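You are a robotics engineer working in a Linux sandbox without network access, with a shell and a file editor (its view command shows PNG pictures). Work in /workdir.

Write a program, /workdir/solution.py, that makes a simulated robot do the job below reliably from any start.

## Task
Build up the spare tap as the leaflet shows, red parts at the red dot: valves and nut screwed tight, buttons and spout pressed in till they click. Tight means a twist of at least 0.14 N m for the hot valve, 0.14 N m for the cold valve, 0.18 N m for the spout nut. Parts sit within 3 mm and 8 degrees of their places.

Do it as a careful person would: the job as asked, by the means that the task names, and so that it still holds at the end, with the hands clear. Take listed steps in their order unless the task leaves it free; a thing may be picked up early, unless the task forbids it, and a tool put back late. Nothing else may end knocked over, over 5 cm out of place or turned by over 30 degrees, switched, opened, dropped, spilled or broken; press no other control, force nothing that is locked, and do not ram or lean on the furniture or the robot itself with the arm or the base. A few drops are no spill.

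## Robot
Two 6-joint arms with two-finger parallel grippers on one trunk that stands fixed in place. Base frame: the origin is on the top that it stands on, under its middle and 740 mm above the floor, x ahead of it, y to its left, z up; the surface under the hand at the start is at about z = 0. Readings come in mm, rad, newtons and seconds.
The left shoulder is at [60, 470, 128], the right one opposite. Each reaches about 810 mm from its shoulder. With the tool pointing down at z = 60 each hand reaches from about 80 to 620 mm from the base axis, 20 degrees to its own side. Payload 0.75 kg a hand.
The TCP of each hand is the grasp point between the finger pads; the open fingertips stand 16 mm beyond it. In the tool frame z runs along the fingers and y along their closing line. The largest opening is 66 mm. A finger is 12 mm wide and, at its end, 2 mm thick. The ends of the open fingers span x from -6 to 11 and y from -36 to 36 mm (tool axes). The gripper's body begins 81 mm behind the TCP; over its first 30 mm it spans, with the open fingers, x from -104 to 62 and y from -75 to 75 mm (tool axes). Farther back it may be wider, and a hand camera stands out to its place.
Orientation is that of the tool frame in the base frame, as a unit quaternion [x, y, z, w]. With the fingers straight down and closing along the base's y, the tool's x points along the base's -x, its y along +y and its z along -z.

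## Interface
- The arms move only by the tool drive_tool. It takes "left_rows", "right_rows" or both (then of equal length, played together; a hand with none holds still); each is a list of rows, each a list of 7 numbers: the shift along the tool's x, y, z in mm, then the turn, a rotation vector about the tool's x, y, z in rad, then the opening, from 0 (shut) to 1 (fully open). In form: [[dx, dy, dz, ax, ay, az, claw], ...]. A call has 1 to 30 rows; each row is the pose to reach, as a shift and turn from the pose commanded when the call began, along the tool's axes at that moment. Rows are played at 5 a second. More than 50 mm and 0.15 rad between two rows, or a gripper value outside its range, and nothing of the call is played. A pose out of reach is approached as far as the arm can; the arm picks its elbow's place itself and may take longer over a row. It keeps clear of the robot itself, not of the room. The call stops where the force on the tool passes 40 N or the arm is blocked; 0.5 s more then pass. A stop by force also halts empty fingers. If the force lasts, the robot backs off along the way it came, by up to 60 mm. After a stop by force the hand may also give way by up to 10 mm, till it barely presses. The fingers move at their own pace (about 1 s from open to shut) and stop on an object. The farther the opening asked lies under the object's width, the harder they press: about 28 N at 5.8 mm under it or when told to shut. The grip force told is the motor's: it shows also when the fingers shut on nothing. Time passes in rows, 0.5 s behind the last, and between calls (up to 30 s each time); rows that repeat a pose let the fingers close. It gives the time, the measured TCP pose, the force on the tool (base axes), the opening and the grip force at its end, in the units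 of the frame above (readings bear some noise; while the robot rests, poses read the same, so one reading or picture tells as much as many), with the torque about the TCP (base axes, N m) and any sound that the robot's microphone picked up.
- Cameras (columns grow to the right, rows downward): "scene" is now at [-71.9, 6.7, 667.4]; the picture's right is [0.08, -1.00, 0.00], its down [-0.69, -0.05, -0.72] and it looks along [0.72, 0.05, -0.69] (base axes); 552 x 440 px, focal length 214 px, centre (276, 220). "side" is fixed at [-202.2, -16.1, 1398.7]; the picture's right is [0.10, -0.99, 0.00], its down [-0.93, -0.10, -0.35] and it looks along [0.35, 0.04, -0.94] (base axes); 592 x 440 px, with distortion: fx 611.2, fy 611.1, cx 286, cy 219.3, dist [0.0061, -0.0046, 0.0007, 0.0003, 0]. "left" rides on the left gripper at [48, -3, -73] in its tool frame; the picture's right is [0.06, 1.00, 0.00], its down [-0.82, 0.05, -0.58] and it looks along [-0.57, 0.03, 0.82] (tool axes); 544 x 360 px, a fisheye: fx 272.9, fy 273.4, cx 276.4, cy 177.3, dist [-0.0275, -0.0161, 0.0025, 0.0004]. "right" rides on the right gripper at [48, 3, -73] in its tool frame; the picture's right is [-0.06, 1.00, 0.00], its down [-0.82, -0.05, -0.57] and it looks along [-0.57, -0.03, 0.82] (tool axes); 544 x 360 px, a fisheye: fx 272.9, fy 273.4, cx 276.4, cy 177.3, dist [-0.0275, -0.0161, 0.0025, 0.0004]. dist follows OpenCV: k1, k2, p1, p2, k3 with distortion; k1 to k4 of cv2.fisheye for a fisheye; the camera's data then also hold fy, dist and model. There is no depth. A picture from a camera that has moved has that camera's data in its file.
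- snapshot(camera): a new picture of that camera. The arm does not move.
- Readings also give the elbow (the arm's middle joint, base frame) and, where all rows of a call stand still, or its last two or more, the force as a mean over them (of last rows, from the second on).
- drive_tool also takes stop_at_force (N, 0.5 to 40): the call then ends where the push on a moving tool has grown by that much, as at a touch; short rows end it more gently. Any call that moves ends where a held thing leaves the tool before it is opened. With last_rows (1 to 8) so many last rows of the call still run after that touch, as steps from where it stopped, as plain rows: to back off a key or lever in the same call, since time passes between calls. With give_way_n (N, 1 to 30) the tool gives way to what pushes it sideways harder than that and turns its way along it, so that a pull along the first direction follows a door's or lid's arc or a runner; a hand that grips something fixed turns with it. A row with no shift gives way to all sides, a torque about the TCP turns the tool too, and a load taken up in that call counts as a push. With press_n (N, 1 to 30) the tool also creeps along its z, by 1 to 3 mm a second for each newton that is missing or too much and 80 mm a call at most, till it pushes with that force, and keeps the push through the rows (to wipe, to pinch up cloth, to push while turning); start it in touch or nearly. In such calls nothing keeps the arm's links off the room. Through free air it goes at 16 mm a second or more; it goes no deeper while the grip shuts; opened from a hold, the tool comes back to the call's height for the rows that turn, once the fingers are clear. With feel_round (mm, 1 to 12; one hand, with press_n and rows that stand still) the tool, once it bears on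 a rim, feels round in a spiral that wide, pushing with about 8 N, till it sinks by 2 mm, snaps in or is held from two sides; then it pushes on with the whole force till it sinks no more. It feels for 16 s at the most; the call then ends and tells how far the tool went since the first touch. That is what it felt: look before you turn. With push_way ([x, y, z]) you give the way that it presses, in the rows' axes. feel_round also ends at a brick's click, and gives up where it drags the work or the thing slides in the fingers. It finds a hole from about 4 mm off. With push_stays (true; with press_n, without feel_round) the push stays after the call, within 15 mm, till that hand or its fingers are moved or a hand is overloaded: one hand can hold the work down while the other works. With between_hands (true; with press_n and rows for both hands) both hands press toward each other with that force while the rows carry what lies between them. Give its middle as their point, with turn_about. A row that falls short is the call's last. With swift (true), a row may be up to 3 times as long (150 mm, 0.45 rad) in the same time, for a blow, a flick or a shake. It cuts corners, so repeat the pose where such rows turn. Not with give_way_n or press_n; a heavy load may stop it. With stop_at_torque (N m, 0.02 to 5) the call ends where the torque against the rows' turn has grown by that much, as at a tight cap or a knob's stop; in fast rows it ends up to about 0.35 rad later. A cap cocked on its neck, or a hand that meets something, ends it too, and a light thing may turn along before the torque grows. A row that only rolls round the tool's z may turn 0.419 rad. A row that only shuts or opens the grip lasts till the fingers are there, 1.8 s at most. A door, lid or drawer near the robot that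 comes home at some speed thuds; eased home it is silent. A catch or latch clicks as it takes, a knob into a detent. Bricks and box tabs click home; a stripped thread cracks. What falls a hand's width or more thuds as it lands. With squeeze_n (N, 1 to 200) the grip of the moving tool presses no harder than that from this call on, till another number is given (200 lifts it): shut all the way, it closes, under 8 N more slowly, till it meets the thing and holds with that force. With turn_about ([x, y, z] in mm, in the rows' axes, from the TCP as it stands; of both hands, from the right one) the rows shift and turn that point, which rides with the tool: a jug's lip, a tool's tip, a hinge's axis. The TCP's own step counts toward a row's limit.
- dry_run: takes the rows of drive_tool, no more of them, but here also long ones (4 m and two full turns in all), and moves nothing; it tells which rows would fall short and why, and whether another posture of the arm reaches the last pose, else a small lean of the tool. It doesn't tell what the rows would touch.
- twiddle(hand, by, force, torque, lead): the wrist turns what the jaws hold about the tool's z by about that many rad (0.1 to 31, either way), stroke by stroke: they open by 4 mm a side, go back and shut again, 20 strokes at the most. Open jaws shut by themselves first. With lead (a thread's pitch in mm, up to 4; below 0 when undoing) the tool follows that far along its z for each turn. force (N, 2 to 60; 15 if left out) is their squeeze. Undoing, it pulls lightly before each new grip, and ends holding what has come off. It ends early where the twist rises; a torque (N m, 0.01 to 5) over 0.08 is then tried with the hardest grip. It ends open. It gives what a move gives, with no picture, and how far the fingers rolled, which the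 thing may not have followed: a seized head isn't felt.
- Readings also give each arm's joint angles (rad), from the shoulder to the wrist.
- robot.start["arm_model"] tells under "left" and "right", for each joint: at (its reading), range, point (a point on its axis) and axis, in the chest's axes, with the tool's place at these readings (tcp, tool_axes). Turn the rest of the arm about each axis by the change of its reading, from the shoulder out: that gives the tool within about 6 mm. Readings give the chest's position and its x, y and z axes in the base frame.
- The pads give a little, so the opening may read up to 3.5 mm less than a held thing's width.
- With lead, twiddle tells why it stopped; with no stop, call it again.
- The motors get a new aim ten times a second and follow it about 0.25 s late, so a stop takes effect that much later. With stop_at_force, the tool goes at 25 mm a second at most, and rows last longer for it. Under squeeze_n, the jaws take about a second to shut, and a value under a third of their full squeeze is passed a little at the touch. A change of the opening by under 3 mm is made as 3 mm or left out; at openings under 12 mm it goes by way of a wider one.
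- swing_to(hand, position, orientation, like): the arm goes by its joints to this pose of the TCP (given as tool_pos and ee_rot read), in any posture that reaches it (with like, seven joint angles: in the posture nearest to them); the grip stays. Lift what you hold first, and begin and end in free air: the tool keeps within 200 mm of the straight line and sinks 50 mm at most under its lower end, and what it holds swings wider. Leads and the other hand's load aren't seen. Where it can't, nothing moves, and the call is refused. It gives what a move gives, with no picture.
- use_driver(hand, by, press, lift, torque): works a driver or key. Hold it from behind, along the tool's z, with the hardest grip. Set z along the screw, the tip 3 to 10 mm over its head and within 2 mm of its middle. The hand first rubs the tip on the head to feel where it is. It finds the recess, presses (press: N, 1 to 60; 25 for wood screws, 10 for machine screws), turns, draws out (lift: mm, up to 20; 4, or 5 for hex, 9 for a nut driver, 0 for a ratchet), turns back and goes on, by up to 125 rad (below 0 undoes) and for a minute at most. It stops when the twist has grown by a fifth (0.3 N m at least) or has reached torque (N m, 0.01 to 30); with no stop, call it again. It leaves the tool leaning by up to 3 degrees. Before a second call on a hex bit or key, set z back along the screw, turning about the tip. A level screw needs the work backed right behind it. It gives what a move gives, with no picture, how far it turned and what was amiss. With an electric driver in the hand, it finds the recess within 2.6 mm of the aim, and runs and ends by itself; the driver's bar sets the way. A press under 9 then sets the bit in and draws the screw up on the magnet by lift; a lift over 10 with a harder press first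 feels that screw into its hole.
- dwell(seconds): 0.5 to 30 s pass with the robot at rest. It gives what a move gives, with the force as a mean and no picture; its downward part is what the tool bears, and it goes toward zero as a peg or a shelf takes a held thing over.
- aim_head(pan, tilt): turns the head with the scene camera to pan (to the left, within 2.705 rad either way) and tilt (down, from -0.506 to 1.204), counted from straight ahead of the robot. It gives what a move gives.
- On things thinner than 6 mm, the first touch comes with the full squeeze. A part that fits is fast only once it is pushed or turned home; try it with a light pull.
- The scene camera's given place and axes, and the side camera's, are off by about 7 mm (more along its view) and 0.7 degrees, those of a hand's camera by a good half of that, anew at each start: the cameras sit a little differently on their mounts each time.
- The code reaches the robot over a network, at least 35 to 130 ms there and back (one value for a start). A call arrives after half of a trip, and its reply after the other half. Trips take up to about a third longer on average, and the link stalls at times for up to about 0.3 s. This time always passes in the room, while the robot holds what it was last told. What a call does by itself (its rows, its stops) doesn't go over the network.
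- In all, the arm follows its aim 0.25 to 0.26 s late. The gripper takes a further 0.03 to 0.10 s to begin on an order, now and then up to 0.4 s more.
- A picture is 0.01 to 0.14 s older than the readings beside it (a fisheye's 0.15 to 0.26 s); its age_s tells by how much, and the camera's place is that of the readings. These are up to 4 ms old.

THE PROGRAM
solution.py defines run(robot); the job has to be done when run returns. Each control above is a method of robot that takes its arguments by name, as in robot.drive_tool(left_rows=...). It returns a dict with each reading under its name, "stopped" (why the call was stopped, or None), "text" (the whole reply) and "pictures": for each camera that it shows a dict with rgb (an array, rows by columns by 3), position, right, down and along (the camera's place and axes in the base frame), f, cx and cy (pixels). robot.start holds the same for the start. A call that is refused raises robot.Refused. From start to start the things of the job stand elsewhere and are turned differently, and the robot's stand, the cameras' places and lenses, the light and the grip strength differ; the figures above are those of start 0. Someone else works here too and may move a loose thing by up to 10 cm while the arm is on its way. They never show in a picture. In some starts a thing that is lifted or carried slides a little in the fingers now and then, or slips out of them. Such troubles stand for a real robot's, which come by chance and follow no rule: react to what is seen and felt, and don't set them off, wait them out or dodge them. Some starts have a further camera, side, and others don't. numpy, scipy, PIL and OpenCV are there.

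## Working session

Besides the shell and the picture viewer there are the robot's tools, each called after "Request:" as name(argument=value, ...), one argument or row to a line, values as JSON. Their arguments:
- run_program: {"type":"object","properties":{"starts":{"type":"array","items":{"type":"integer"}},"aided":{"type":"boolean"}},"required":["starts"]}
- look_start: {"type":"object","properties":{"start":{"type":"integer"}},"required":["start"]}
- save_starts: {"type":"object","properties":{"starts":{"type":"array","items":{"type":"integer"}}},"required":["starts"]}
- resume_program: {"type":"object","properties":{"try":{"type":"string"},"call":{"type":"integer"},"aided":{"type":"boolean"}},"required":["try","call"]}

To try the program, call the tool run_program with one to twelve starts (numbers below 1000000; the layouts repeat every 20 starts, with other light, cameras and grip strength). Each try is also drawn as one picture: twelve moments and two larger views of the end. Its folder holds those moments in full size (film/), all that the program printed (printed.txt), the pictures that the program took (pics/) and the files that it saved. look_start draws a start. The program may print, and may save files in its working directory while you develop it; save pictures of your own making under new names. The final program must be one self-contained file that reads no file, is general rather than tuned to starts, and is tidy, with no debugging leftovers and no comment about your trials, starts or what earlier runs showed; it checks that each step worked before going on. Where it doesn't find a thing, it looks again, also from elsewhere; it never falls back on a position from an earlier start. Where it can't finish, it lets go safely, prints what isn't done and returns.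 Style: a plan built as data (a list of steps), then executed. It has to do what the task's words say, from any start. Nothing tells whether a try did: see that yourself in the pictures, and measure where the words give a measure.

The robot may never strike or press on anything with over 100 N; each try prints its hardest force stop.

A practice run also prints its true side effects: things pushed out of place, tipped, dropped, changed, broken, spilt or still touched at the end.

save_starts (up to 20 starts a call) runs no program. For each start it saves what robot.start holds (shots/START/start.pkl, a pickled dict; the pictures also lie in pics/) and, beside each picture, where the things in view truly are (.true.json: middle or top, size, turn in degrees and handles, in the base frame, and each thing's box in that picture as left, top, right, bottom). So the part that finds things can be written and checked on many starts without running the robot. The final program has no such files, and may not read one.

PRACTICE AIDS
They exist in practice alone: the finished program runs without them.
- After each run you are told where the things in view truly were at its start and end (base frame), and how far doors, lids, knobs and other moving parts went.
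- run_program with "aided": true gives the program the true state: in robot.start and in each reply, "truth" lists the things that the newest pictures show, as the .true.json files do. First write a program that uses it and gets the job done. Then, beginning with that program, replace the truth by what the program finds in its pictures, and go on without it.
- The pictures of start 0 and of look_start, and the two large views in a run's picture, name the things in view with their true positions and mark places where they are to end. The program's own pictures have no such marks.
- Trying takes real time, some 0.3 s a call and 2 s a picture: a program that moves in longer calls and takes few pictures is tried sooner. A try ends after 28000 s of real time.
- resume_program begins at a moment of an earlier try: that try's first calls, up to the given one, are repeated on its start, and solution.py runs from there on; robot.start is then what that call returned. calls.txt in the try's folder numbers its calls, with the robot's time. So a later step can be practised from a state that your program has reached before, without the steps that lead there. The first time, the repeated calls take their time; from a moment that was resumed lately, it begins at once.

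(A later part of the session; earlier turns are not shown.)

```bash
cd /workdir; cat src/c_kit.py src/d_arm.py
```

```text
# ---------------------------------------------------------------------------
# The shapes of the kit. A part's origin is the middle of its foot; the
# board's is the middle of its top, and the body's lies under its middle port.
# ---------------------------------------------------------------------------

RIM, FOOT = 2.0, 0.5  # a shiny foot shows no rim on the ground that it mirrors
BOARD, TABLE = (140, 339.5), -24.0  # half the board's size, and the height of the table under it
PORT_Y, DOT_Y = 75.0, 43.0
SPOUT_RADIUS, SPOUT_BEND, SPOUT_STEM = 8.0, 55.0, 125.0


def disc(middle, facing, radius):
    return Turned([(0, -0.5), (radius, -0.5), (radius, 0, RIM), (0, 0)], along(middle, facing))


def board_shape():
    solids = [box(-BOARD[0], BOARD[0], -BOARD[1], BOARD[1], TABLE, -1.1, uprights=False),
              box(-26.3, -9.5, -106.9, 106.9, 0, 15.6)]
    for side in (1, -1):
        solids += [box(-9.5, 46, 94.6 * side, 106.9 * side, 0, 15.6), box(24.5, 43.7, 22.3 * side, 49.8 * side, 0, 26.1)]
    return solids


def body_shape():
    solids = [Turned([(0, 0), (15, 0), (14.7, 63), (14.7, 64, RIM), (10, 64), (9, 61, RIM), (9, 40), (0, 40)]),
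              rod([0, -PORT_Y, 20], [0, PORT_Y, 20], 13.9)]
    for side in (1, -1):
        port = side * PORT_Y * Y
        solids += [
            Turned([(0, 0), (19.1, 0), (19.1, 58.1, RIM), (15, 57.8, RIM), (15, 56), (11, 56), (10.3, 54.9, RIM),
                    (10.3, 30), (0, 30)], pose(port)),
            Turned([(0, 15), (11, 15), (11, 32), (17, 32), (17, 46), (13, 46), (23.5, 62), (23.5, 66), (10, 66),
                    (10, 72), (0, 72)], along(port + 20 * Z, X), outline=False),
            disc(port + [-18.4, 0, 39.8], -X, 5.8), disc([0, DOT_Y * side, 33.9], Z, 4.1)]
    return solids


def valve_shape():
    corners = np.arange(6) * np.pi / 3
    return [Turned([(0, 0), (10, 0, FOOT), (10, 10.2), (14.1, 10.2), (14.1, 11.7, RIM), (10.4, 11.7), (10.3, 27),
                    (10.4, 37.6, RIM), (8.5, 39.5), (3.7, 39.5), (3.7, 63), (3, 63), (3, 69), (0, 69)]),
            prism(list(zip(13.85 * np.cos(corners), 13.85 * np.sin(corners))), 11.7, 27)]


def head_shape():
    solids = [Turned([(4, 0, FOOT), (11, 0, FOOT), (11, 16.4), (11.6, 17.4, RIM), (4.35, 18.3, RIM)], outline=False)]
    for way in (X, Y, -X, -Y):
        solids += [rod(10 * way + 13.1 * Z, 20.8 * way + 13.1 * Z, 3.2), Ball(24.3 * way + 13.1 * Z, 4.45)]
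    return solids


def spout_shape():
    """The neck bends toward -x."""
    bend = [[SPOUT_BEND * (np.cos(a) - 1), 0, SPOUT_STEM + SPOUT_BEND * np.sin(a)] for a in np.linspace(0, np.pi, 13)]
    outlet = Turned([(0, 0), (9.8, 0, RIM), (9.8, 15), (0, 15)], pose([-2 * SPOUT_BEND, 0, SPOUT_STEM - 6]))
    stem = Turned([(0, 0), (SPOUT_RADIUS, 0, RIM), (SPOUT_RADIUS, 126, RIM), (SPOUT_RADIUS, 126.1), (0, 126.1)])
    return [stem, outlet] + [rod(a, b, SPOUT_RADIUS) for a, b in zip(bend, bend[1:])]


SHAPES = {
    "board": board_shape(),
    "body": body_shape(),
    "jumper": [Turned([(0, 0), (9.05, 0), (9.05, 1, RIM), (9.3, 5.7, RIM), (3.9, 5.7), (3.9, 33.8, RIM), (3, 35.2, RIM),
                       (0, 35.2)])],
    "washer": [Turned([(10.7, 0), (14.5, 0, RIM), (14.7, 2.3, RIM), (10.7, 2.3, RIM)])],
    "valve": valve_shape(),
    "seal": [Turned([(8.5, 0.5), (11, 0), (12.5, 1.8, RIM), (11, 3.6), (9, 3.6), (8.3, 2, RIM)], outline=False)],
    "nut": [Turned([(14.5, 0, FOOT), (17.6, 0, FOOT), (17.9, 15.6, RIM), (16.3, 18.2, RIM), (10.6, 18.4, RIM),
                    (8.7, 16, RIM), (14.5, 14)])],
    "shroud": [Turned([(16, 0, FOOT), (19.05, 0, FOOT), (19.05, 30.9, RIM), (15.9, 34.5, RIM), (4.6, 34.3, RIM)])],
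    "head": head_shape(),
    "button": [Turned([(0, 7), (3.7, 7), (3.7, 0, FOOT), (8.7, 0), (8.7, 0.4, RIM), (8.95, 9.9, RIM), (7.5, 11.5, FOOT),
                       (0, 11.5)])],
    "spout": spout_shape(),
}

# The stands that some parts come on: the height of the part's foot, and the stand's radius and height.
Stand = namedtuple("Stand", "rest radius height")
STANDS = {"washer": Stand(10, 9, 13), "seal": Stand(10, 7, 14), "valve": Stand(1, 24, 11), "spout": Stand(1, 23, 32)}
SHAPES.update({f"{kind} stand": [rod(0 * Z, stand.height * Z, stand.radius, outline=False)] for kind, stand in STANDS.items()})
SKINS = {kind: np.concatenate([apply(solid.frame, solid.skin()) for solid in solids]) for kind, solids in SHAPES.items()}

# Where red or blue shows: the radius and the height of a ring.
PAINT = {"valve": (7, 39.5), "button": (4, 11.5), "dot": (2, 33.9)}

# A finger's outline as the hand's camera sees it; y counts from the finger's tip.
FINGER_LINES = np.array([
    [(7.8, 0.08, 15.7), (-1.7, 0.08, 15.5)], [(-3.15, 0.45, 11.15), (-22.05, 5.63, -41.7)],
    [(9.0, 1.55, 13.6), (15.85, 16.2, -20.65)], [(11.75, 5.8, -45.6), (18.25, 6.65, -52.55)],
    [(15.75, 7.6, -56.3), (5.1, 7.2, -56.5)], [(7.05, 4.2, -26.9), (8.85, 6.45, -40.15)]])
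FINGER_BLOCKS = [
    [(9.4, -0.6, 16.7), (-3.1, -0.6, 16.7), (9.4, 1.5, 16.7), (-3.1, 1.5, 16.7), (21, 4, -39), (21, 26, -39),
     (-32, 7, -67), (-32, 36, -67), (19, 7, -67)],
    [(x, y, z) for x, z in ((18, -36), (26, -41), (29, -49), (26, -57), (19, -62), (19, -90), (7, -90), (7, -36))
     for y in (4, 36)]]


def finger_shape(opening):
    return [Block((np.array(corners) + Y * opening / 2) * [1, side, 1]) for corners in FINGER_BLOCKS for side in (1, -1)]


def finger_edges(opening):
    lines = [(line + Y * opening / 2) * [1, side, 1] for line in FINGER_LINES for side in (1, -1)]
    return np.vstack([line_samples(a, b, np.zeros(3), np.array([48, 0, -73]), 0.015) for a, b in lines]).reshape(-1, 3, 3)


# ---------------------------------------------------------------------------
# The arms
# ---------------------------------------------------------------------------

DOWN = np.diag([-1.0, 1.0, -1.0])
FULL_OPENING = 66.0
JOINTS = [0, 1, 3, 4, 5, 6]
LEAST_ELBOW, LEAST_WRIST = 0.45, 0.2  # rad; a straighter arm is hard to steer
SAG = 1e-6 * np.array([0, 39, 28, 45, 64, 0])  # rad that a joint sags for each mm of the tool's lever
FRICTION_LAG = 0.0027  # rad that a sliding joint without a load trails its aim
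STIFFNESS = np.array([100, 250, 220, 40, 40, 8.5])  # N m / rad


class Setback(Exception):
    """A step didn't go as it should."""


class Lost(Setback):
    """A part isn't where it was thought to be."""


class Linkage:
    """An arm's kinematics in the base frame."""

    def __init__(self, model, chest):
        self.rest = np.array(model["at"])[JOINTS]
        self.limits = np.array(model["range"])[JOINTS]
        self.axes = unit(np.array(model["axis"])[JOINTS])
        self.points = np.array(model["point"])[JOINTS] + chest
        tool_axes = Rotation.from_matrix(np.array(model["tool_axes"]).T).as_matrix()
        self.tool = pose(np.array(model["tcp"]) + chest, tool_axes)
        self.waist_way, self.roll_way = np.sign(self.axes[0] @ Z), np.sign(self.axes[5] @ tool_axes[:, 2])

    def forward(self, joints):
        """The tool's pose, and its step for each joint's turn."""
        link, axes, points = np.eye(4), [], []
        for axis, point, angle in zip(self.axes, self.points, joints - self.rest):
            axes.append(link[:3, :3] @ axis)
            points.append(apply(link, point))
            link = link @ nudge(np.r_[0, 0, 0, axis * angle], point)
        tool = link @ self.tool
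        return tool, np.hstack([np.cross(axes, tool[:3, 3] - np.array(points)), axes]).T

    def solve(self, goal, joints):
        """The joint angles near the given ones that put the tool at a pose; None if there are none."""
        for _ in range(30):
            tool, rates = self.forward(joints)
            miss = step_to(tool, goal)
            if abs(miss[:3]).max() < 0.01 and abs(miss[3:]).max() < 1e-4:
                return joints
            change = np.linalg.lstsq(rates, miss, rcond=None)[0]
            joints = joints + change / max(1, abs(change).max() / 0.3)
        return None

    def allows(self, joints, margin=0.05):
        return joints is not None and ((joints > self.limits[:, 0] + margin) & (joints < self.limits[:, 1] - margin)).all()


class Calibration:
    """A Kalman filter for where the hands truly are in the board's frame.

    Its state is a correction to the base's pose and, for each arm, the offsets of its joints,
    the sag of three of them, and a remainder that holds only near the present posture.
    """

    REMAINDER = spread([1.0, 1.0, 0.6], 0.12)

    def __init__(self, base, doubt):
        self.base, self.arms = base, []
        self.state = np.zeros(36)
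        self.doubt = np.zeros((36, 36))
        self.doubt[:6, :6] = doubt
        for first in (6, 21):
            self.doubt[first:first + 9, first:first + 9] = np.diag(np.radians([1.3] * 6 + [0.4] * 3) ** 2)
            self.doubt[first + 9:first + 15, first + 9:first + 15] = self.REMAINDER

    def stand(self, state=None):
        """The base's pose in the board's frame."""
        return nudge((self.state if state is None else state)[:6], np.zeros(3)) @ self.base

    def bend(self, arm, joints, state):
        own = state[arm.slots]
        load = arm.linkage.forward(joints)[1][2] / 400
        return own[:6] + np.r_[0, own[6] * load[1], own[7] * load[2], 0, own[8] * load[4], 0]

    def tool(self, arm, joints, state=None):
        state = self.state if state is None else state
        bent = arm.linkage.forward(joints + self.bend(arm, joints, state))[0]
        return self.stand(state) @ stepped(bent, state[arm.slots][9:])

    def joints_for(self, arm, goal, joints):
        goal = stepped(inverse(self.stand()) @ goal, -self.state[arm.slots][9:])
        bent = arm.linkage.solve(goal, joints + self.bend(arm, joints, self.state))
        return None if bent is None else bent - self.bend(arm, bent, self.state)

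    def camera_rates(self, arm):
        """The camera's step for a change in each part of the state."""
        eye = self.tool(arm, arm.joints) @ arm.mount
        rates = np.zeros((6, len(self.state)))
        for slot in [*range(6), *arm.slots]:
            state = self.state + 1e-4 * (np.arange(len(self.state)) == slot)
            rates[:, slot] = step_to(eye, self.tool(arm, arm.joints, state) @ arm.mount) / 1e-4
        return rates

    def travel(self, arm, distance):
        keep, slots = np.exp(-distance / 200), arm.slots[9:]
        self.state[slots] *= keep
        self.doubt[slots] *= keep
        self.doubt[:, slots] *= keep
        self.doubt[np.ix_(slots, slots)] += (1 - keep ** 2) * self.REMAINDER + spread(0.1, 0.04)

    def learn(self, rates, step, remaining):
        """Takes in a picture, which moved the camera by step and left it with the covariance remaining."""
        before = rates @ self.doubt @ rates.T
        gain = self.doubt @ rates.T @ np.linalg.inv(before)
        self.state = self.state + gain @ step
        self.doubt = self.doubt - gain @ (before - remaining) @ gain.T


class Arm:
    """An arm's readings and moves. Its poses are the true ones, in the board's frame."""

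    def __init__(self, robot, side, calibration):
        self.robot, self.side, self.calibration = robot, side, calibration
        self.leftward, first = (1, 6) if side == "left" else (-1, 21)
        self.slots = first + np.arange(15)
        calibration.arms.append(self)
        self.linkage = Linkage(robot.start["arm_model"][side], np.array(robot.start["chest position"]))
        self.joints = None
        self.read(robot.start)
        self.aim = self.joints
        self.droop = np.zeros(6)
        self.adrift = True
        self.clicked = False
        self.opening = self.width
        self.mount = self.find_mount(Picture(robot.start["pictures"][side]))

    def find_mount(self, picture):
        """The camera's pose on the hand, from where it sees the open fingers."""
        told = picture.eye = inverse(self.linkage.forward(self.joints)[0]) @ picture.eye
        doubt, rows = spread(4.5, 0.3), finger_edges(self.width)
        tips = rows[rows[:, 0, 2] > -25]
        picture.eye = stepped(told, -search([(picture, tips)], told[:3, 3], spread(4.5, 0.01)))
        plain = 0.5 * picture.smooth @ COLOUR_AXES.T / np.float32(np.percentile(picture.smooth, 70))
        for widths in ((4, 2.5), (2.5, 1.5), (1, 0.8)):
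            edges = Edges([(picture, rows[picture.inside(picture.pixels(rows[:, 0]))])], 10, plain)
            step, _ = settle(edges, -edges.rates(picture.eye[:3, 3]), np.linalg.inv(doubt), step_to(picture.eye, told), widths)
            picture.eye = stepped(picture.eye, step)
        return picture.eye

    def read(self, reply):
        told = pose(reply[f"{self.side}_tool_pos"], Rotation.from_quat(reply[f"{self.side}_ee_rot"]).as_matrix())
        rough = np.array(reply[f"{self.side}_joint angles"])[JOINTS]
        joints = self.linkage.solve(told, rough)
        joints = rough if joints is None else joints
        if self.joints is not None:
            self.calibration.travel(self, abs(joints - self.joints) @ [400, 300, 300, 150, 150, 60])
        self.joints = joints
        self.width = reply[f"{self.side}_grip_width"]
        self.force = np.array(reply[f"{self.side}_ft_force"])
        self.torque = np.array(reply[f"{self.side}_ft_torque"])
        return reply

    def tool(self):
        return self.calibration.tool(self, self.joints)

    def shoulder(self):
        return apply(self.calibration.stand(), self.linkage.points[1])

    def posture(self, goal):
        """The joint angles for a pose, with the wrist bent as at the start; None if it is out of easy reach."""
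        joints, shoulder = self.linkage.rest.copy(), self.shoulder()
        ahead = self.calibration.tool(self, joints)[:3, 3] - shoulder
        joints[0] += self.linkage.waist_way * wrap(heading(goal[:3, 3] - shoulder) - heading(ahead))
        across = (inverse(self.calibration.tool(self, joints)) @ goal)[:3, 1]
        joints[5] += self.linkage.roll_way * (heading(across) - np.pi / 2)
        joints = self.calibration.joints_for(self, goal, joints)
        if joints is not None:
            joints[5] = wrap(joints[5])
        easy = self.linkage.allows(joints) and joints[2] > LEAST_ELBOW and abs(joints[4]) > LEAST_WRIST
        return joints if easy else None

    def reaches(self, spot):
        return self.posture(pose(spot + 80 * Z, DOWN)) is not None

    def path(self, goals, pace=35, joints=None):
        """Joint angles along straight lines through the goals, pace mm apart; None if the arm can't follow."""
        joints = self.joints if joints is None else joints
        start, found = self.calibration.tool(self, joints), []
        for goal in goals:
            step = step_to(start, goal)
            count = int(np.ceil(max(np.linalg.norm(step[:3]) / pace, np.linalg.norm(step[3:]) / 0.12, 1)))
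            for share in np.arange(1, count + 1) / count:
                joints = self.calibration.joints_for(self, stepped(start, share * step), joints)
                if not self.linkage.allows(joints, 0.01):
                    return None
                found.append(joints)
            start = goal
        return found

    def sweep(self, start, end, shift=45, turn=0.14):
        """Joint angles that run evenly from one posture to another, in steps that fit into rows."""
        rates = self.linkage.forward((start + end) / 2)[1] @ (end - start)
        count = int(np.ceil(max(np.linalg.norm(rates[:3]) / shift, np.linalg.norm(rates[3:]) / turn, 1)))
        return list(np.linspace(start, end, count + 1)[1:])

    def send(self, rows, aim, **options):
        rows = [[*map(float, row), min(self.opening / FULL_OPENING, 1.0)] for row in rows]
        reply = self.read(self.robot.drive_tool(**{f"{self.side}_rows": rows}, **options))
        self.aim = aim
        for arm in self.calibration.arms if reply["stopped"] else ():
            arm.aim, arm.adrift = arm.joints, True
        self.clicked |= any(sound in str(reply.get("heard")) for sound in ("click", "snap"))
        return reply

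    def play(self, aims, **options):
        """Sends the joints' aims as rows."""
        aims = [aim for start, end in zip([self.aim, *aims], aims) for aim in self.sweep(start, end)]
        for first in range(0, len(aims), 30):
            back = inverse(self.linkage.forward(self.aim)[0])
            moves = [back @ self.linkage.forward(aim)[0] for aim in aims[first:first + 30]]
            rows = [np.r_[move[:3, 3], rotvec(move)] for move in moves]
            stopped = self.send(rows, aims[first:first + 30][-1], **options)["stopped"]
            if stopped:
                raise Setback(f"the {self.side} arm stopped: {stopped}")

    def anchor(self):
        """At the start and after a stop the robot's aim isn't known exactly; a swing on the spot sets it anew."""
        self.adrift, self.droop = False, np.zeros(6)
        self.aim = self.aim_for(self.joints)
        tool = self.linkage.forward(self.aim)[0]
        self.read(self.robot.swing_to(
            hand=self.side, position=tool[:3, 3].tolist(), like=np.insert(self.aim, 2, 0).tolist(),
            orientation=Rotation.from_matrix(tool[:3, :3]).as_quat().tolist()))

    def aim_for(self, joints, way=0):
        """The aim that drags the joints to these angles against their friction, each in its way; 0 lets it rest."""
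        sag = SAG * self.linkage.forward(joints)[1][2]
        return joints + self.droop + sag + way * (FRICTION_LAG + abs(sag) / 2)

    def follow(self, path, ease=(0.3, 0.1, 0, 0)):
        """Follows joint angles in free air, and learns from what is missing at the end."""
        if self.adrift:
            self.anchor()
        aims, reached = [], self.joints
        for joints in path:
            change = (joints - reached) * (abs(joints - reached) > 0.0007)
            reached = reached + change
            aims.append(self.aim_for(reached, np.sign(change)))
        self.play(aims[:-1] + [aims[-1] - share * change for share in ease])
        if np.linalg.norm(self.miss(self.calibration.tool(self, reached), Z)[:3]) > 30:
            self.adrift = True
            raise Setback(f"something holds the {self.side} hand back")
        if np.linalg.norm(self.force) < 7:
            self.droop = 0.9 * self.droop + 0.25 * (change != 0) * np.clip(reached - self.joints, -0.01, 0.01)

    def move(self, *goals, pace=35):
        path = self.path(goals, pace)
        if path is None:
            raise Setback(f"the {self.side} arm can't reach that far")
        self.follow(path)

    def miss(self, goal, point):
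        """The step that a point of the tool's frame still has to make for the tool to be at the goal."""
        return step_to(self.tool() @ pose(point), goal @ pose(point))

    def rates(self, point):
        """The step that a point of the tool's frame makes for each joint's turn."""
        tool, rates = self.linkage.forward(self.joints)
        rates[:3] += np.cross(rates[3:].T, tool[:3, :3] @ point).T
        return turning(self.calibration.stand()) @ rates

    def peck(self, step, point, rise=14):
        """Lifts the tool and sets it down again with its aim moved by a step. The joints trail alike each time."""
        ways = np.linalg.inv(self.rates(point))
        base = self.aim + ways @ step
        self.play([base + ways[:, 2] * rise * share for share in (0.6, 1, 1, 0.65, 0.35, 0.15, 0, 0)])

    def bear(self, force, point, start, give):
        """Moves the aim toward where a point of the tool's frame bears just this force, given in the base's axes.
        In those of the six ways in which the tool isn't to give, it goes back toward a pose instead."""
        tool, rates = self.linkage.forward(self.joints)
        lever = tool[:3, :3] @ point / 1000
        missing = give * np.r_[(force - self.force) / 1000, np.cross(lever, force) - self.torque]
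        back = np.linalg.solve(self.rates(point), (1 - give) * self.miss(start, point))
        self.play([self.aim - 0.6 * missing @ rates / STIFFNESS + 0.35 * back] * 2)

    def roll(self, angle, sink=0.0, rate=0.4, **options):
        """Turns the tool about its z axis and sinks along it. Tells whether something stopped it."""
        count = int(np.ceil(abs(angle) / rate + 1e-6))
        rows = [np.array([0, 0, sink, 0, 0, angle]) * min(row / count, 1) for row in range(1, count + 2)]
        aim = self.linkage.forward(self.aim)[0] @ pose(sink * Z, rot(angle * Z))
        aim = self.linkage.solve(aim, self.aim + self.linkage.roll_way * angle * np.eye(6)[5])
        return self.send(rows, aim, **options)["stopped"]

    def nod(self, miss, point):
        """Makes up a miss by way of a tilt about the point: joints that slide stop better than joints that stick start."""
        rates = self.rates(point)
        tilt = np.r_[0, 0, 0, 0.04 * (rates[3:, 3] + rates[3:, 4])]
        tilted, goal = (self.joints + np.linalg.solve(rates, step) for step in (miss - tilt, miss))
        self.follow([tilted, goal], ease=(1, 0.6, 0.3, 0.1, 0, 0))

    def trim(self, goal, point, within, leeway):
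        """Brings a point of the tool's frame as near to its goal as asked, sideways and in height; later, half as near."""
        for slack in np.linspace(1, 2, 12):
            miss = self.miss(goal, point)
            if np.hypot(*miss[:2]) < slack * within and abs(miss[2]) < slack * leeway and np.linalg.norm(miss[3:]) < 0.025:
                return
            self.nod(miss, point)
        raise Setback(f"something is in the {self.side} hand's way")

    def jaws(self, opening, **options):
        """Takes the strain off the joints, so that a jolt doesn't move them, and then works the fingers."""
        self.play([self.aim_for(self.joints)])
        self.opening = float(np.clip(opening, 0, FULL_OPENING))
        self.send(np.zeros((3, 6)), self.aim, **options)

    def release(self, opening):
        """Takes the strain off the joints and opens the fingers."""
        self.opening = min(opening, FULL_OPENING)
        self.play([self.aim_for(self.joints)] * 3)

    def rolled(self):
        """The wrist's turn about the tool's z from the middle of its range."""
        return self.linkage.roll_way * self.joints[5]

    def twist(self):
        """The torque with which the wrist turns on, in N m."""
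        return -self.torque @ self.linkage.forward(self.joints)[0][:3, 2]
```

```bash
cd /workdir; cat src/e_bench.py src/f_room.py src/g_finding.py
```

```text
# ---------------------------------------------------------------------------
# The bench: where the things are, kept up to date from the hands' pictures
# ---------------------------------------------------------------------------

# How far a thing may move between two pictures.
STANDING = spread([0.25, 0.25, 0.05], [0.05, 0.05, 0.1])
FIXTURES = {"board": 0 * STANDING, "body": spread([0.15, 0.15, 0], [0, 0, 0.03])}
IN_HAND = spread([0.03, 0.1, 0.4], [0.4, 0.4, 0.3])
PADS = np.array([2.4, 0, 12])
SWELLING = 0.02
FAIR_MATCH = 0.12
FAINT_MATCH = 0.07


class Thing:
    """A thing's place and doubt are in the board's frame or, while an arm holds it, in that tool's frame.
    Its home is where it was last picked up; it is placed once the hand has brought it all the way into its port."""

    def __init__(self, kind, place=None, doubt=None, colour=None):
        self.kind, self.colour, self.solids, self.skin = kind, colour, SHAPES[kind], SKINS[kind]
        self.middle = self.skin.mean(0)
        self.place, self.doubt = place, doubt
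        self.holder = self.stand = self.home = None
        self.placed = self.lost = False
        self.match = 0.0

    def where(self):
        return self.place if self.holder is None else self.holder.tool() @ self.place

    def hand_to(self, holder):
        place, self.holder = self.where(), holder
        self.place = place if holder is None else inverse(holder.tool()) @ place
        self.doubt = self.loosened(spread([0.35, 0.3, 0.6], [1, 2, 1]), 0)

    def loosened(self, play, kept=1):
        """Its doubt with some play added: about its foot where it stands, and about the pads where it is held."""
        return kept * self.doubt + (about_point(play, PADS - self.place[:3, 3]) if self.holder else play)


class Sighting:
    """A fit of a hand's camera, and of all things in its view, to one picture."""

    def __init__(self, things, arm, picture, camera_doubt):
        self.arm, self.picture = arm, picture
        picture.fingers = [(finger_shape(arm.width), inverse(arm.mount))]
        self.expected = picture.eye = arm.tool() @ arm.mount
        self.places = {thing: thing.place for thing in things}
        self.doubts = {thing: thing.loosened(IN_HAND if thing.holder else FIXTURES.get(thing.kind, STANDING))
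                       for thing in things}
        self.matches, self.samples, self.match, self.camera_doubt = {}, {}, 0.0, camera_doubt
        firm = [thing for thing in things if not thing.holder and np.trace(thing.doubt[:3, :3]) < 5]
        self.search_camera(firm)
        self.search_things([thing for thing in things if thing not in firm])
        self.refine(things, camera_doubt)

    def frame(self, thing):
        if thing.holder is self.arm:
            return self.picture.eye @ inverse(self.arm.mount)
        return thing.holder.tool() if thing.holder else np.eye(4)

    def where(self, thing):
        return self.frame(thing) @ self.places[thing]

    def scenery(self, but=None):
        return [(thing.solids, self.where(thing)) for thing in self.places if thing is not but]

    def outlines(self, things):
        found = {thing: visible_edges(self.picture, thing.solids, self.where(thing), self.scenery(thing)) for thing in things}
        return {thing: rows for thing, rows in found.items() if len(rows) >= 8}

    def search_camera(self, things):
        rows = np.concatenate([np.zeros((0, 3, 3)), *self.outlines(things).values()])
        if len(rows) >= 30:
            eye = self.expected[:3, 3]
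            self.picture.eye = inverse(nudge(search([(self.picture, rows)], eye, self.camera_doubt), eye)) @ self.expected

    def search_things(self, things):
        for thing, rows in self.outlines(things).items():
            axes = turning(self.frame(thing))
            step = search([(self.picture, rows)], self.where(thing)[:3, 3], axes @ self.doubts[thing] @ axes.T)
            self.places[thing] = stepped(self.places[thing], axes.T @ step)

    def refine(self, things, camera_doubt):
        """Fits the poses, and for each part also how much bigger it looks than its shape."""
        picture = self.picture
        for widths in ((3, 2, 1.3), (1.3, 0.9)):
            outlines = self.outlines(things)
            if not outlines:
                return
            edges, eye = Edges([(picture, np.concatenate(list(outlines.values())))], 7), picture.eye[:3, 3]
            owner = np.repeat(np.arange(len(outlines)), [len(rows) for rows in outlines.values()])
            standing = np.array([thing.holder is not self.arm for thing in outlines])[owner]
            rates = [-edges.rates(eye) * standing[:, None]]
            doubts, back = [camera_doubt], [step_to(picture.eye, self.expected)]
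            for i, thing in enumerate(outlines):
                own = edges.rates(self.where(thing)[:3, 3]) * (owner == i)[:, None]
                rates += [own @ turning(self.frame(thing)), own[:, :3] @ (edges.points[owner == i] - eye).mean(0)[:, None]]
                doubts += [self.doubts[thing], 1e-10 if thing.kind in FIXTURES else SWELLING ** 2]
                back += [step_to(self.places[thing], thing.place), [0]]
            rates = np.hstack(rates)
            step, known = settle(edges, rates, np.linalg.inv(block_diag(*doubts)), np.concatenate(back), widths)
            picture.eye = stepped(picture.eye, step[:6])
            for thing, own in zip(outlines, step[6:].reshape(-1, 7)):
                self.places[thing] = stepped(self.places[thing], own[:6])
        matches, remaining = edges.match(rates @ step), np.linalg.inv(known)
        self.camera_doubt = remaining[:6, :6]
        self.match = matches[standing].sum() / (standing.sum() + 10)
        for i, thing in enumerate(outlines):
            self.doubts[thing] = remaining[7 * i + 6:7 * i + 12, 7 * i + 6:7 * i + 12]
            self.matches[thing], self.samples[thing] = matches[owner == i].mean(), (owner == i).sum()


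def find_board(robot):
    """The board's rough pose in the base frame, from the head's camera."""
    shot = robot.start["pictures"]["scene"]
    for pan, tilt in ((0, 0.95), (0.3, 0.85), (-0.3, 0.85), (0, 0.7), (0, 0.8)):
        finds = [locate([Picture(shot)], SHAPES["board"][:1], pose([320, y, 24]), spread([60, 70, 5], [0.5, 0.5, 8]))
                 for y in (0, -60, 60)]
        best = max(finds, key=lambda find: find.match)
        if best.match > 0.24:
            return best.place
        robot.aim_head(pan=pan, tilt=tilt)
        shot = robot.snapshot(camera="scene")["pictures"]["scene"]
    raise Setback("the board isn't in sight")


class Bench:
    def __init__(self, robot):
        self.robot = robot
        self.calibration = Calibration(inverse(find_board(robot)), spread([8, 8, 6], [0.6, 0.6, 1]))
        self.arms = {side: Arm(robot, side, self.calibration) for side in ("left", "right")}
        self.board = Thing("board", np.eye(4), spread(0.01, 0.001))
        self.body = Thing("body", pose([10, 0, 0]), spread([0.5, 0.5, 0.01], [0.005, 0.005, 0.3]))
        self.things = [self.board, self.body]

    def snapshot(self, arm):
        picture = Picture(self.robot.snapshot(camera=arm.side)["pictures"][arm.side])
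        picture.eye = arm.tool() @ arm.mount
        return picture

    def look(self, arm, picture=None):
        """Takes a picture and learns from it where the hand is, and the things that match it."""
        picture = picture or self.snapshot(arm)
        rates = self.calibration.camera_rates(arm)
        for slide in (0, 4, 12):
            doubt = self.calibration.doubt + block_diag(spread([slide, slide, 0], [0, 0, slide / 5]), np.zeros((30, 30)))
            sighting = Sighting(self.things, arm, picture, rates @ doubt @ rates.T)
            if sighting.match > FAIR_MATCH + 0.03 * (slide > 0):
                self.calibration.doubt = doubt
                self.calibration.learn(rates, step_to(sighting.expected, picture.eye), sighting.camera_doubt)
                break
        else:
            sighting = Sighting(self.things, arm, picture, rates @ self.calibration.doubt @ rates.T)
        for thing in self.things:
            thing.match = sighting.matches.get(thing, 0.0) * (thing.holder is arm or sighting.match > FAIR_MATCH)
            if thing.match > FAINT_MATCH:
                thing.place, thing.doubt = sighting.places[thing], sighting.doubts[thing]
        return sighting


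# ---------------------------------------------------------------------------
# Room to move in
# ---------------------------------------------------------------------------

TIP = 15.8  # the fingertips' place along the tool's z
PALM = [box(-24, 24, -77, 77, -101, -77), box(-122, 15, -27, 27, -140, -88),
        box(15, 63, -12, 12, -93, -68), box(-42, 42, -42, 42, -225, -133)]
FINGER = Block([(x, y, TIP) for x in (-3, 9.5) for y in (0, 2.5)]
               + [(x, y, z) for x in (-30, 30) for y in (4, 33) for z in (-42, -77)])
ROOMY = 15.0  # mm of gap that leave nothing to wish for
CROSSING = 85.0  # mm over the board at which fingertips and loads cross it


def hand_gaps(points, opening):
    """How far points of the tool's frame are from each block of the palm and, last, from the fingers."""
    beside = np.c_[points[:, 0], abs(points[:, 1]) - opening / 2, points[:, 2]]
    return np.array([block.gaps(points) for block in PALM] + [FINGER.gaps(beside)])


def fingertips(opening):
    return np.array([(x, side * (opening / 2 + 2), TIP) for x in (-3, 9.5) for side in (1, -1)])


class Room:
    """What a hand and its load have to keep clear of: the things, the board, and the leaflet's place behind it."""

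    def __init__(self, things, arm, but=None):
        clouds = [apply(thing.place, thing.skin) for thing in things if not thing.holder and thing is not but]
        self.points, self.firsts = np.concatenate(clouds), np.cumsum([0] + [len(cloud) for cloud in clouds[:-1]])
        self.tree = cKDTree(self.points)
        self.arm = arm
        self.ends = np.concatenate([fingertips(0), *(apply(thing.place, thing.skin) for thing in things if thing.holder is arm)])

    def gaps(self, tool, opening):
        gaps = hand_gaps(apply(inverse(tool), self.points), opening)
        x, _, z = apply(tool, np.concatenate([block.corners for block in PALM])).T
        load = self.tree.query(apply(tool, self.ends), distance_upper_bound=ROOMY)[0].min()
        return np.r_[z.min(), (160 + 0.3 * z - x).min(), np.minimum.reduceat(gaps, self.firsts, axis=1).ravel(), load]

    def crowding(self, tool, opening):
        """A cost for little room. The fingers and the load are watched, and need less of it."""
        palm, watched = np.split(self.gaps(tool, opening), [-1 - len(self.firsts)])
        return (np.maximum(np.r_[ROOMY - palm, 4 - watched], 0) ** 2).sum() if palm.min() > 1 else np.inf

    def snags(self, tool, width, opening):
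        """How many points of things the fingers meet as they close."""
        points = apply(inverse(tool), self.points)
        return (hand_gaps(points, np.clip(2 * abs(points[:, 1]), width, opening))[-1] < 0.7).sum()

    def awkwardness(self, tools, opening):
        """A cost for working at these poses: little room, a leaning hand, a stretched arm or a twisted wrist."""
        postures = [self.arm.posture(tool) for tool in tools]
        if any(joints is None for joints in postures) or (abs(np.diff(postures, axis=0)) > 1.5).any():
            return np.inf
        return (max(self.crowding(tool, opening) for tool in tools) + 100 * angle_between(tools[0][:3, 2], -Z)
                + max(4 * joints[5] ** 2 + 40 * max(1.4 - joints[2], 0) ** 2 for joints in postures))

    def lowest(self, tool):
        return apply(tool, self.ends)[:, 2].min()

    def above(self, tool, height):
        """The pose straight above where the lowest point has this height, or as near to that as the arm reaches."""
        rise = max(height - self.lowest(tool), 0)
        while rise > 0 and self.arm.posture(raised(tool, rise)) is None:
            rise -= 8
        return raised(tool, max(rise, 0))

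    def route(self, goal, opening, pace):
        """Joint angles that lead up, across and down to the goal, as low as there is room; None if there is none."""
        arm, start, routes = self.arm, self.arm.tool(), []
        least = min(self.gaps(start, opening).min(), self.gaps(goal, opening).min(), ROOMY) - 2
        for height in np.arange(CROSSING, 300, 25):
            rising, top = arm.path([self.above(start, height)], pace), arm.posture(self.above(goal, height))
            sinking = None if top is None else arm.path([goal], pace, top)
            if rising and sinking:
                path = rising + arm.sweep(rising[-1], top, 1.2 * pace, 0.13) + sinking
                routes.append((min(self.gaps(arm.calibration.tool(arm, joints), opening).min() for joints in path), path))
                if routes[-1][0] > least:
                    break
        gap, path = max(routes, key=lambda route: route[0], default=(-np.inf, None))
        return path if gap >= min(least, 4) else None


# ---------------------------------------------------------------------------
# Finding parts anywhere on the board
# ---------------------------------------------------------------------------

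YAWS = np.radians(np.arange(0, 360, 15))
TILE = 56.0
TILES = TILE * np.array([(x, y, 0) for x in np.arange(-2, 3) for y in np.arange(-5.5, 6)])
ROUND = np.array([(x, side * y, 0) for side in (1, -1) for x, y in ((-20, 60), (65, 165), (-62, 165), (0, 260))])
FINDING_ORDER = ["spout", "shroud", "head", "nut", "valve", "seal", "washer", "button", "jumper"]  # look-alikes last
AROUND = [pose([x, y, 0]) for x in (0, -8, 8) for y in (0, -8, 8)]
SURE = 5.0  # the evidence for a find that needs no closer look

# The hand's pose from what it looks at.
OVERVIEW, CLOSE_UP = pose([-25, 0, 229], DOWN), pose([-40, 0, 60], DOWN)
SIDE_VIEW = pose([-135, 0, -33], rot(-0.44 * Y) @ DOWN)


def rough_doubt(kind):
    """The spout may lean in its stand."""
    return spread([2, 2, 0.2], [2.5, 2.5, 4], about=150 * Z) if kind == "spout" else spread([2, 2, 0.2], [0.1, 0.1, 4])


def guesses(pictures, part):
    """For each tile of the board, the places where the edges look most like the standing part; the best first."""
    spout = part.kind == "spout"
    solids, pitch, blur, spacing = (part.solids[1:], 4, 3, 0.025) if spout else (part.solids, 2, 1.5, 0.012)
    rest = STANDS[part.kind].rest if part.kind in STANDS else 0
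    yaws = {"head": YAWS[:6], "spout": YAWS}.get(part.kind, [0])
    span = np.arange(-TILE / 2, TILE / 2, pitch)
    steps = np.array([(x, y, 0, 0, 0, 0) for x in span for y in span])
    found = []
    for place in (pose(tile + rest * Z, rot(yaw * Z)) for tile in TILES for yaw in yaws):
        scores = np.zeros(len(steps))
        for picture, rows in showings(pictures, solids, place, (), spacing):
            scores += np.maximum(sweep([(picture, rows)], place[:3, 3], steps, blur), 0) ** 2 * len(rows)
        found.append((scores.max(), stepped(place, steps[scores.argmax()])))
    return [place for _, place in sorted(found, key=lambda guess: -guess[0])]


def evidence(find):
    return max(find.match, 0) ** 2 * find.samples


def scenery_of(things):
    return [(thing.solids, thing.place) for thing in things]


def weigh(pictures, part, place, things):
    """Fits the part near a place in each picture by itself, and tells how well they show it."""
    finds = [locate([picture], part.solids, place, rough_doubt(part.kind), scenery_of(things)) for picture in pictures]
    places, matches, samples, _ = zip(*finds)
    step = np.average([step_to(place, fitted) for fitted in places], 0, [evidence(find) + 1e-9 for find in finds])
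    return Find(stepped(place, step), np.dot(matches, samples) / (sum(samples) + 8), sum(samples), rough_doubt(part.kind) / 3)


def redness(pictures, kind, place, things):
    """How much redder than blue the paint at a place is."""
    radius, height = PAINT[kind]
    ring = apply(place, np.c_[radius * np.cos(YAWS), radius * np.sin(YAWS), np.full(len(YAWS), height)])
    tones = [picture.sample(picture.pixels(ring)[None])[0][in_sight(picture, ring + Z, scenery_of(things))]
             for picture in pictures]
    return np.median(np.concatenate([np.zeros((1, 3)), *tones]) @ [0, 0.5, 1 / 0.7])


def colour_at(pictures, kind, place, things):
    if kind in PAINT:
        return "red" if redness(pictures, kind, place, things) > 0.4 else "blue"


def taken(place, things):
    skins = np.concatenate([apply(thing.place, thing.skin) for thing in things])
    skins = skins[(skins[:, 2] > 1) & (skins[:, 2] < 70)]
    return np.linalg.norm(skins[:, :2] - place[:2, 3], axis=1).min() < 8


def candidates(pictures, part, things):
    """Finds at different free spots where the part may be standing; the best first."""
    finds = []
    for place in guesses(pictures, part):
        if len(finds) < 12 and not taken(place, things) and all(abs(step_to(place, f.place)).max() > 4 for f in finds):
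            finds.append(weigh(pictures, part, place, things))
    finds.sort(key=evidence, reverse=True)
    return [find for rank, find in enumerate(finds)
            if all(np.linalg.norm(apply(find.place - better.place, part.middle)) > 18 for better in finds[:rank])]


# ---------------------------------------------------------------------------
# Finding a part that has got away, however it lies: by what is new in the pictures
# ---------------------------------------------------------------------------

CELL, CORNER, CELLS = 4.0, np.array([-260, -440, -23]), np.array([120, 220, 46])


def discount(picture, things):
    """Makes little of what is new in a picture where these things account for it."""
    eye, rays = picture.eye[:3, 3], picture.rays(np.indices(picture.rgb.shape[1::-1]).T)
    covered = np.zeros(picture.change.shape, np.uint8)
    for thing in things:
        covered |= hidden_by(thing.solids, thing.place, eye, eye + 900 * rays.reshape(-1, 3)).reshape(covered.shape)
    picture.change[cv2.dilate(covered, np.ones((5, 5))) > 0] *= 0.4


def novelty(pictures, points, scenery):
    """For each point, the sum of how new it looks in the pictures that show it, and their number."""
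    seen = np.array([in_sight(picture, points, scenery) for picture in pictures])
    change = np.array([picture.change[picture.nearest(picture.pixels(points))] for picture in pictures])
    return (seen * change).sum(0), seen.sum(0)


def unlikeness(part, a, b):
    """How far apart two places of a part are, in mm, where a turn about its axis counts only if it shows."""
    size = np.ptp(part.skin, axis=0)
    marks = [0 * Z, size[2] * Z] + [-size[0] * X] * (part.kind == "spout")
    turn = wrap(heading((inverse(a) @ b)[:3, 0]), np.pi / 2) * (part.kind == "head")
    return max(np.linalg.norm(apply(a, marks) - apply(b, marks), axis=1).max(),
               size[1] / 2 * max(abs(turn), np.linalg.norm(np.cross(a[:3, 2], b[:3, 2]))))


def distinct(part, places, apart, most):
    chosen = []
    for place in places:
        if len(chosen) < most and all(unlikeness(part, place, other) > apart for other in chosen):
            chosen.append(place)
    return chosen


def new_lumps(pictures, scenery, size):
    """Lumps of space, up to a size, that look new from all sides. Each is a grid of how new its cells look."""
    points = CORNER + CELL * np.indices(CELLS).reshape(3, -1).T
    hints = sum(picture.change[picture.nearest(picture.pixels(points))] for picture in pictures) > 0.5
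    total, count = novelty(pictures, points[hints], scenery)
    space = np.zeros(CELLS)
    space.flat[hints] = total / (count + 1)
    for _ in range(4):
        peak = points[gaussian_filter(space ** 4, 0.7).argmax()]
        distance = np.linalg.norm(points - peak, axis=1).reshape(CELLS)
        yield space * (distance < size)
        space[distance < 0.8 * size] = 0


def filling_places(part, lump, chance):
    """Places at which the part lies most within a lump; the best first."""
    skin, weights = chance.permutation(part.skin)[:80] - part.middle, lump.ravel() ** 4 + 1e-12
    turns = Rotation.from_quat(chance.standard_normal((6000, 4)) * chance.choice([[1, 1, 1, 1], [0, 0, 1, 1]], 6000))
    cells = np.transpose(np.unravel_index(chance.choice(lump.size, 6000, p=weights / weights.sum()), CELLS))
    middles, scores = CORNER + CELL * cells - turns.apply(chance.choice(skin, 6000)), np.zeros(6000)
    for reach in np.linspace(1, 0.2, 12):
        new_turns = Rotation.from_rotvec(chance.normal(0, 0.2 * reach, middles.shape)) * turns
        new_middles = middles + chance.normal(0, 4 * reach, middles.shape)
        cells = (skin @ new_turns.inv().as_matrix() + new_middles[:, None] - CORNER) / CELL
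        new_scores = map_coordinates(lump, cells.T, order=1).mean(0)
        better = new_scores > scores
        turns[better], middles[better], scores[better] = new_turns[better], new_middles[better], new_scores[better]
        kept = np.argsort(-scores)[:int(0.85 * len(scores))]
        turns, middles, scores = turns[kept], middles[kept], scores[kept]
    return [pose(middle, axes) @ pose(-part.middle) for middle, axes in zip(middles, turns.as_matrix())]


def ground(points):
    return np.where((abs(points[..., :2]) < BOARD).all(-1), 0, TABLE)


def laid_down(part, place):
    """The place where the part comes to rest on the board or the table, if it turns but little."""
    faces = ConvexHull(part.skin - part.middle).equations
    normals, middle = faces[:, :3] @ place[:3, :3].T, apply(place, part.middle)
    normal = normals[np.argmax(faces[:, 3] - 200 * np.maximum(normals[:, 2], -0.92))]
    place = nudge(np.r_[0, 0, 0, rotvec(turn_onto(normal, -Z))], middle) @ place
    return raised(place, ground(middle) - apply(place, part.skin)[:, 2].min())


def flipped(part, place):
    return place @ pose(part.skin[:, 2].max() * Z, rot(np.pi * X))


def fits_near(pictures, part, places, scenery):
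    """Fits the part near each place, both freely and at rest on the ground, which counts for more; the best first."""
    def fit(place, shift, turn):
        find = locate(pictures, part.solids, place, spread(shift, turn, place[:3, :3] @ part.middle), scenery)
        skin = apply(find.place, part.skin)
        return find if (skin[:, 2] > ground(skin) - 8).mean() > 0.9 else find._replace(match=0.0)

    rough = sorted((fit(place, 2.5, 8) for place in places), key=evidence, reverse=True)
    places = distinct(part, [find.place for find in rough], 4, 8)
    places = places[:3] + [flipped(part, place) for place in places[:3]] + places[3:]
    free = [fit(place, 1, 4) for place in places]
    places = distinct(part, [laid_down(part, place) for place in places if apply(place, part.skin)[:, 2].min() < 12], 4, 8)
    laid = [fit(place, [2.5, 2.5, 0.2], [0.2, 0.2, 6]) for place in places]
    return sorted(free + [find._replace(samples=1.4 * find.samples) for find in laid], key=evidence, reverse=True)


def leads(pictures, part, seat, things, chance):
    """Lists of places at which the part may be: each in a new lump, at its seat or at its home, the best list first;
    at last also where it may have been standing all along."""
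    scenery, found = scenery_of(things), []
    lumps = new_lumps(pictures, scenery, np.linalg.norm(np.ptp(part.skin, axis=0)) + 10)
    homes, seats = ([place @ pose(axes=rot(yaw * Z)) for yaw in YAWS] for place in (part.home, seat))
    for rank, places in enumerate([homes, seats, *(filling_places(part, lump, chance) for lump in lumps)]):
        places = distinct(part, places, 8, 24)
        finds = fits_near(pictures, part, places, scenery)
        total, count = novelty(pictures, apply(finds[0].place, part.skin), scenery)
        new = total.sum() / (count.sum() + 1) if rank else 0.8
        if new > 0.25:
            found.append((evidence(finds[0]) * new ** 2, [find.place for find in finds] + places))
    yield from (places for _, places in sorted(found, key=lambda lead: -lead[0]))
    yield from ([step @ find.place for step in AROUND] for find in candidates(pictures, part, things)[:2])
```

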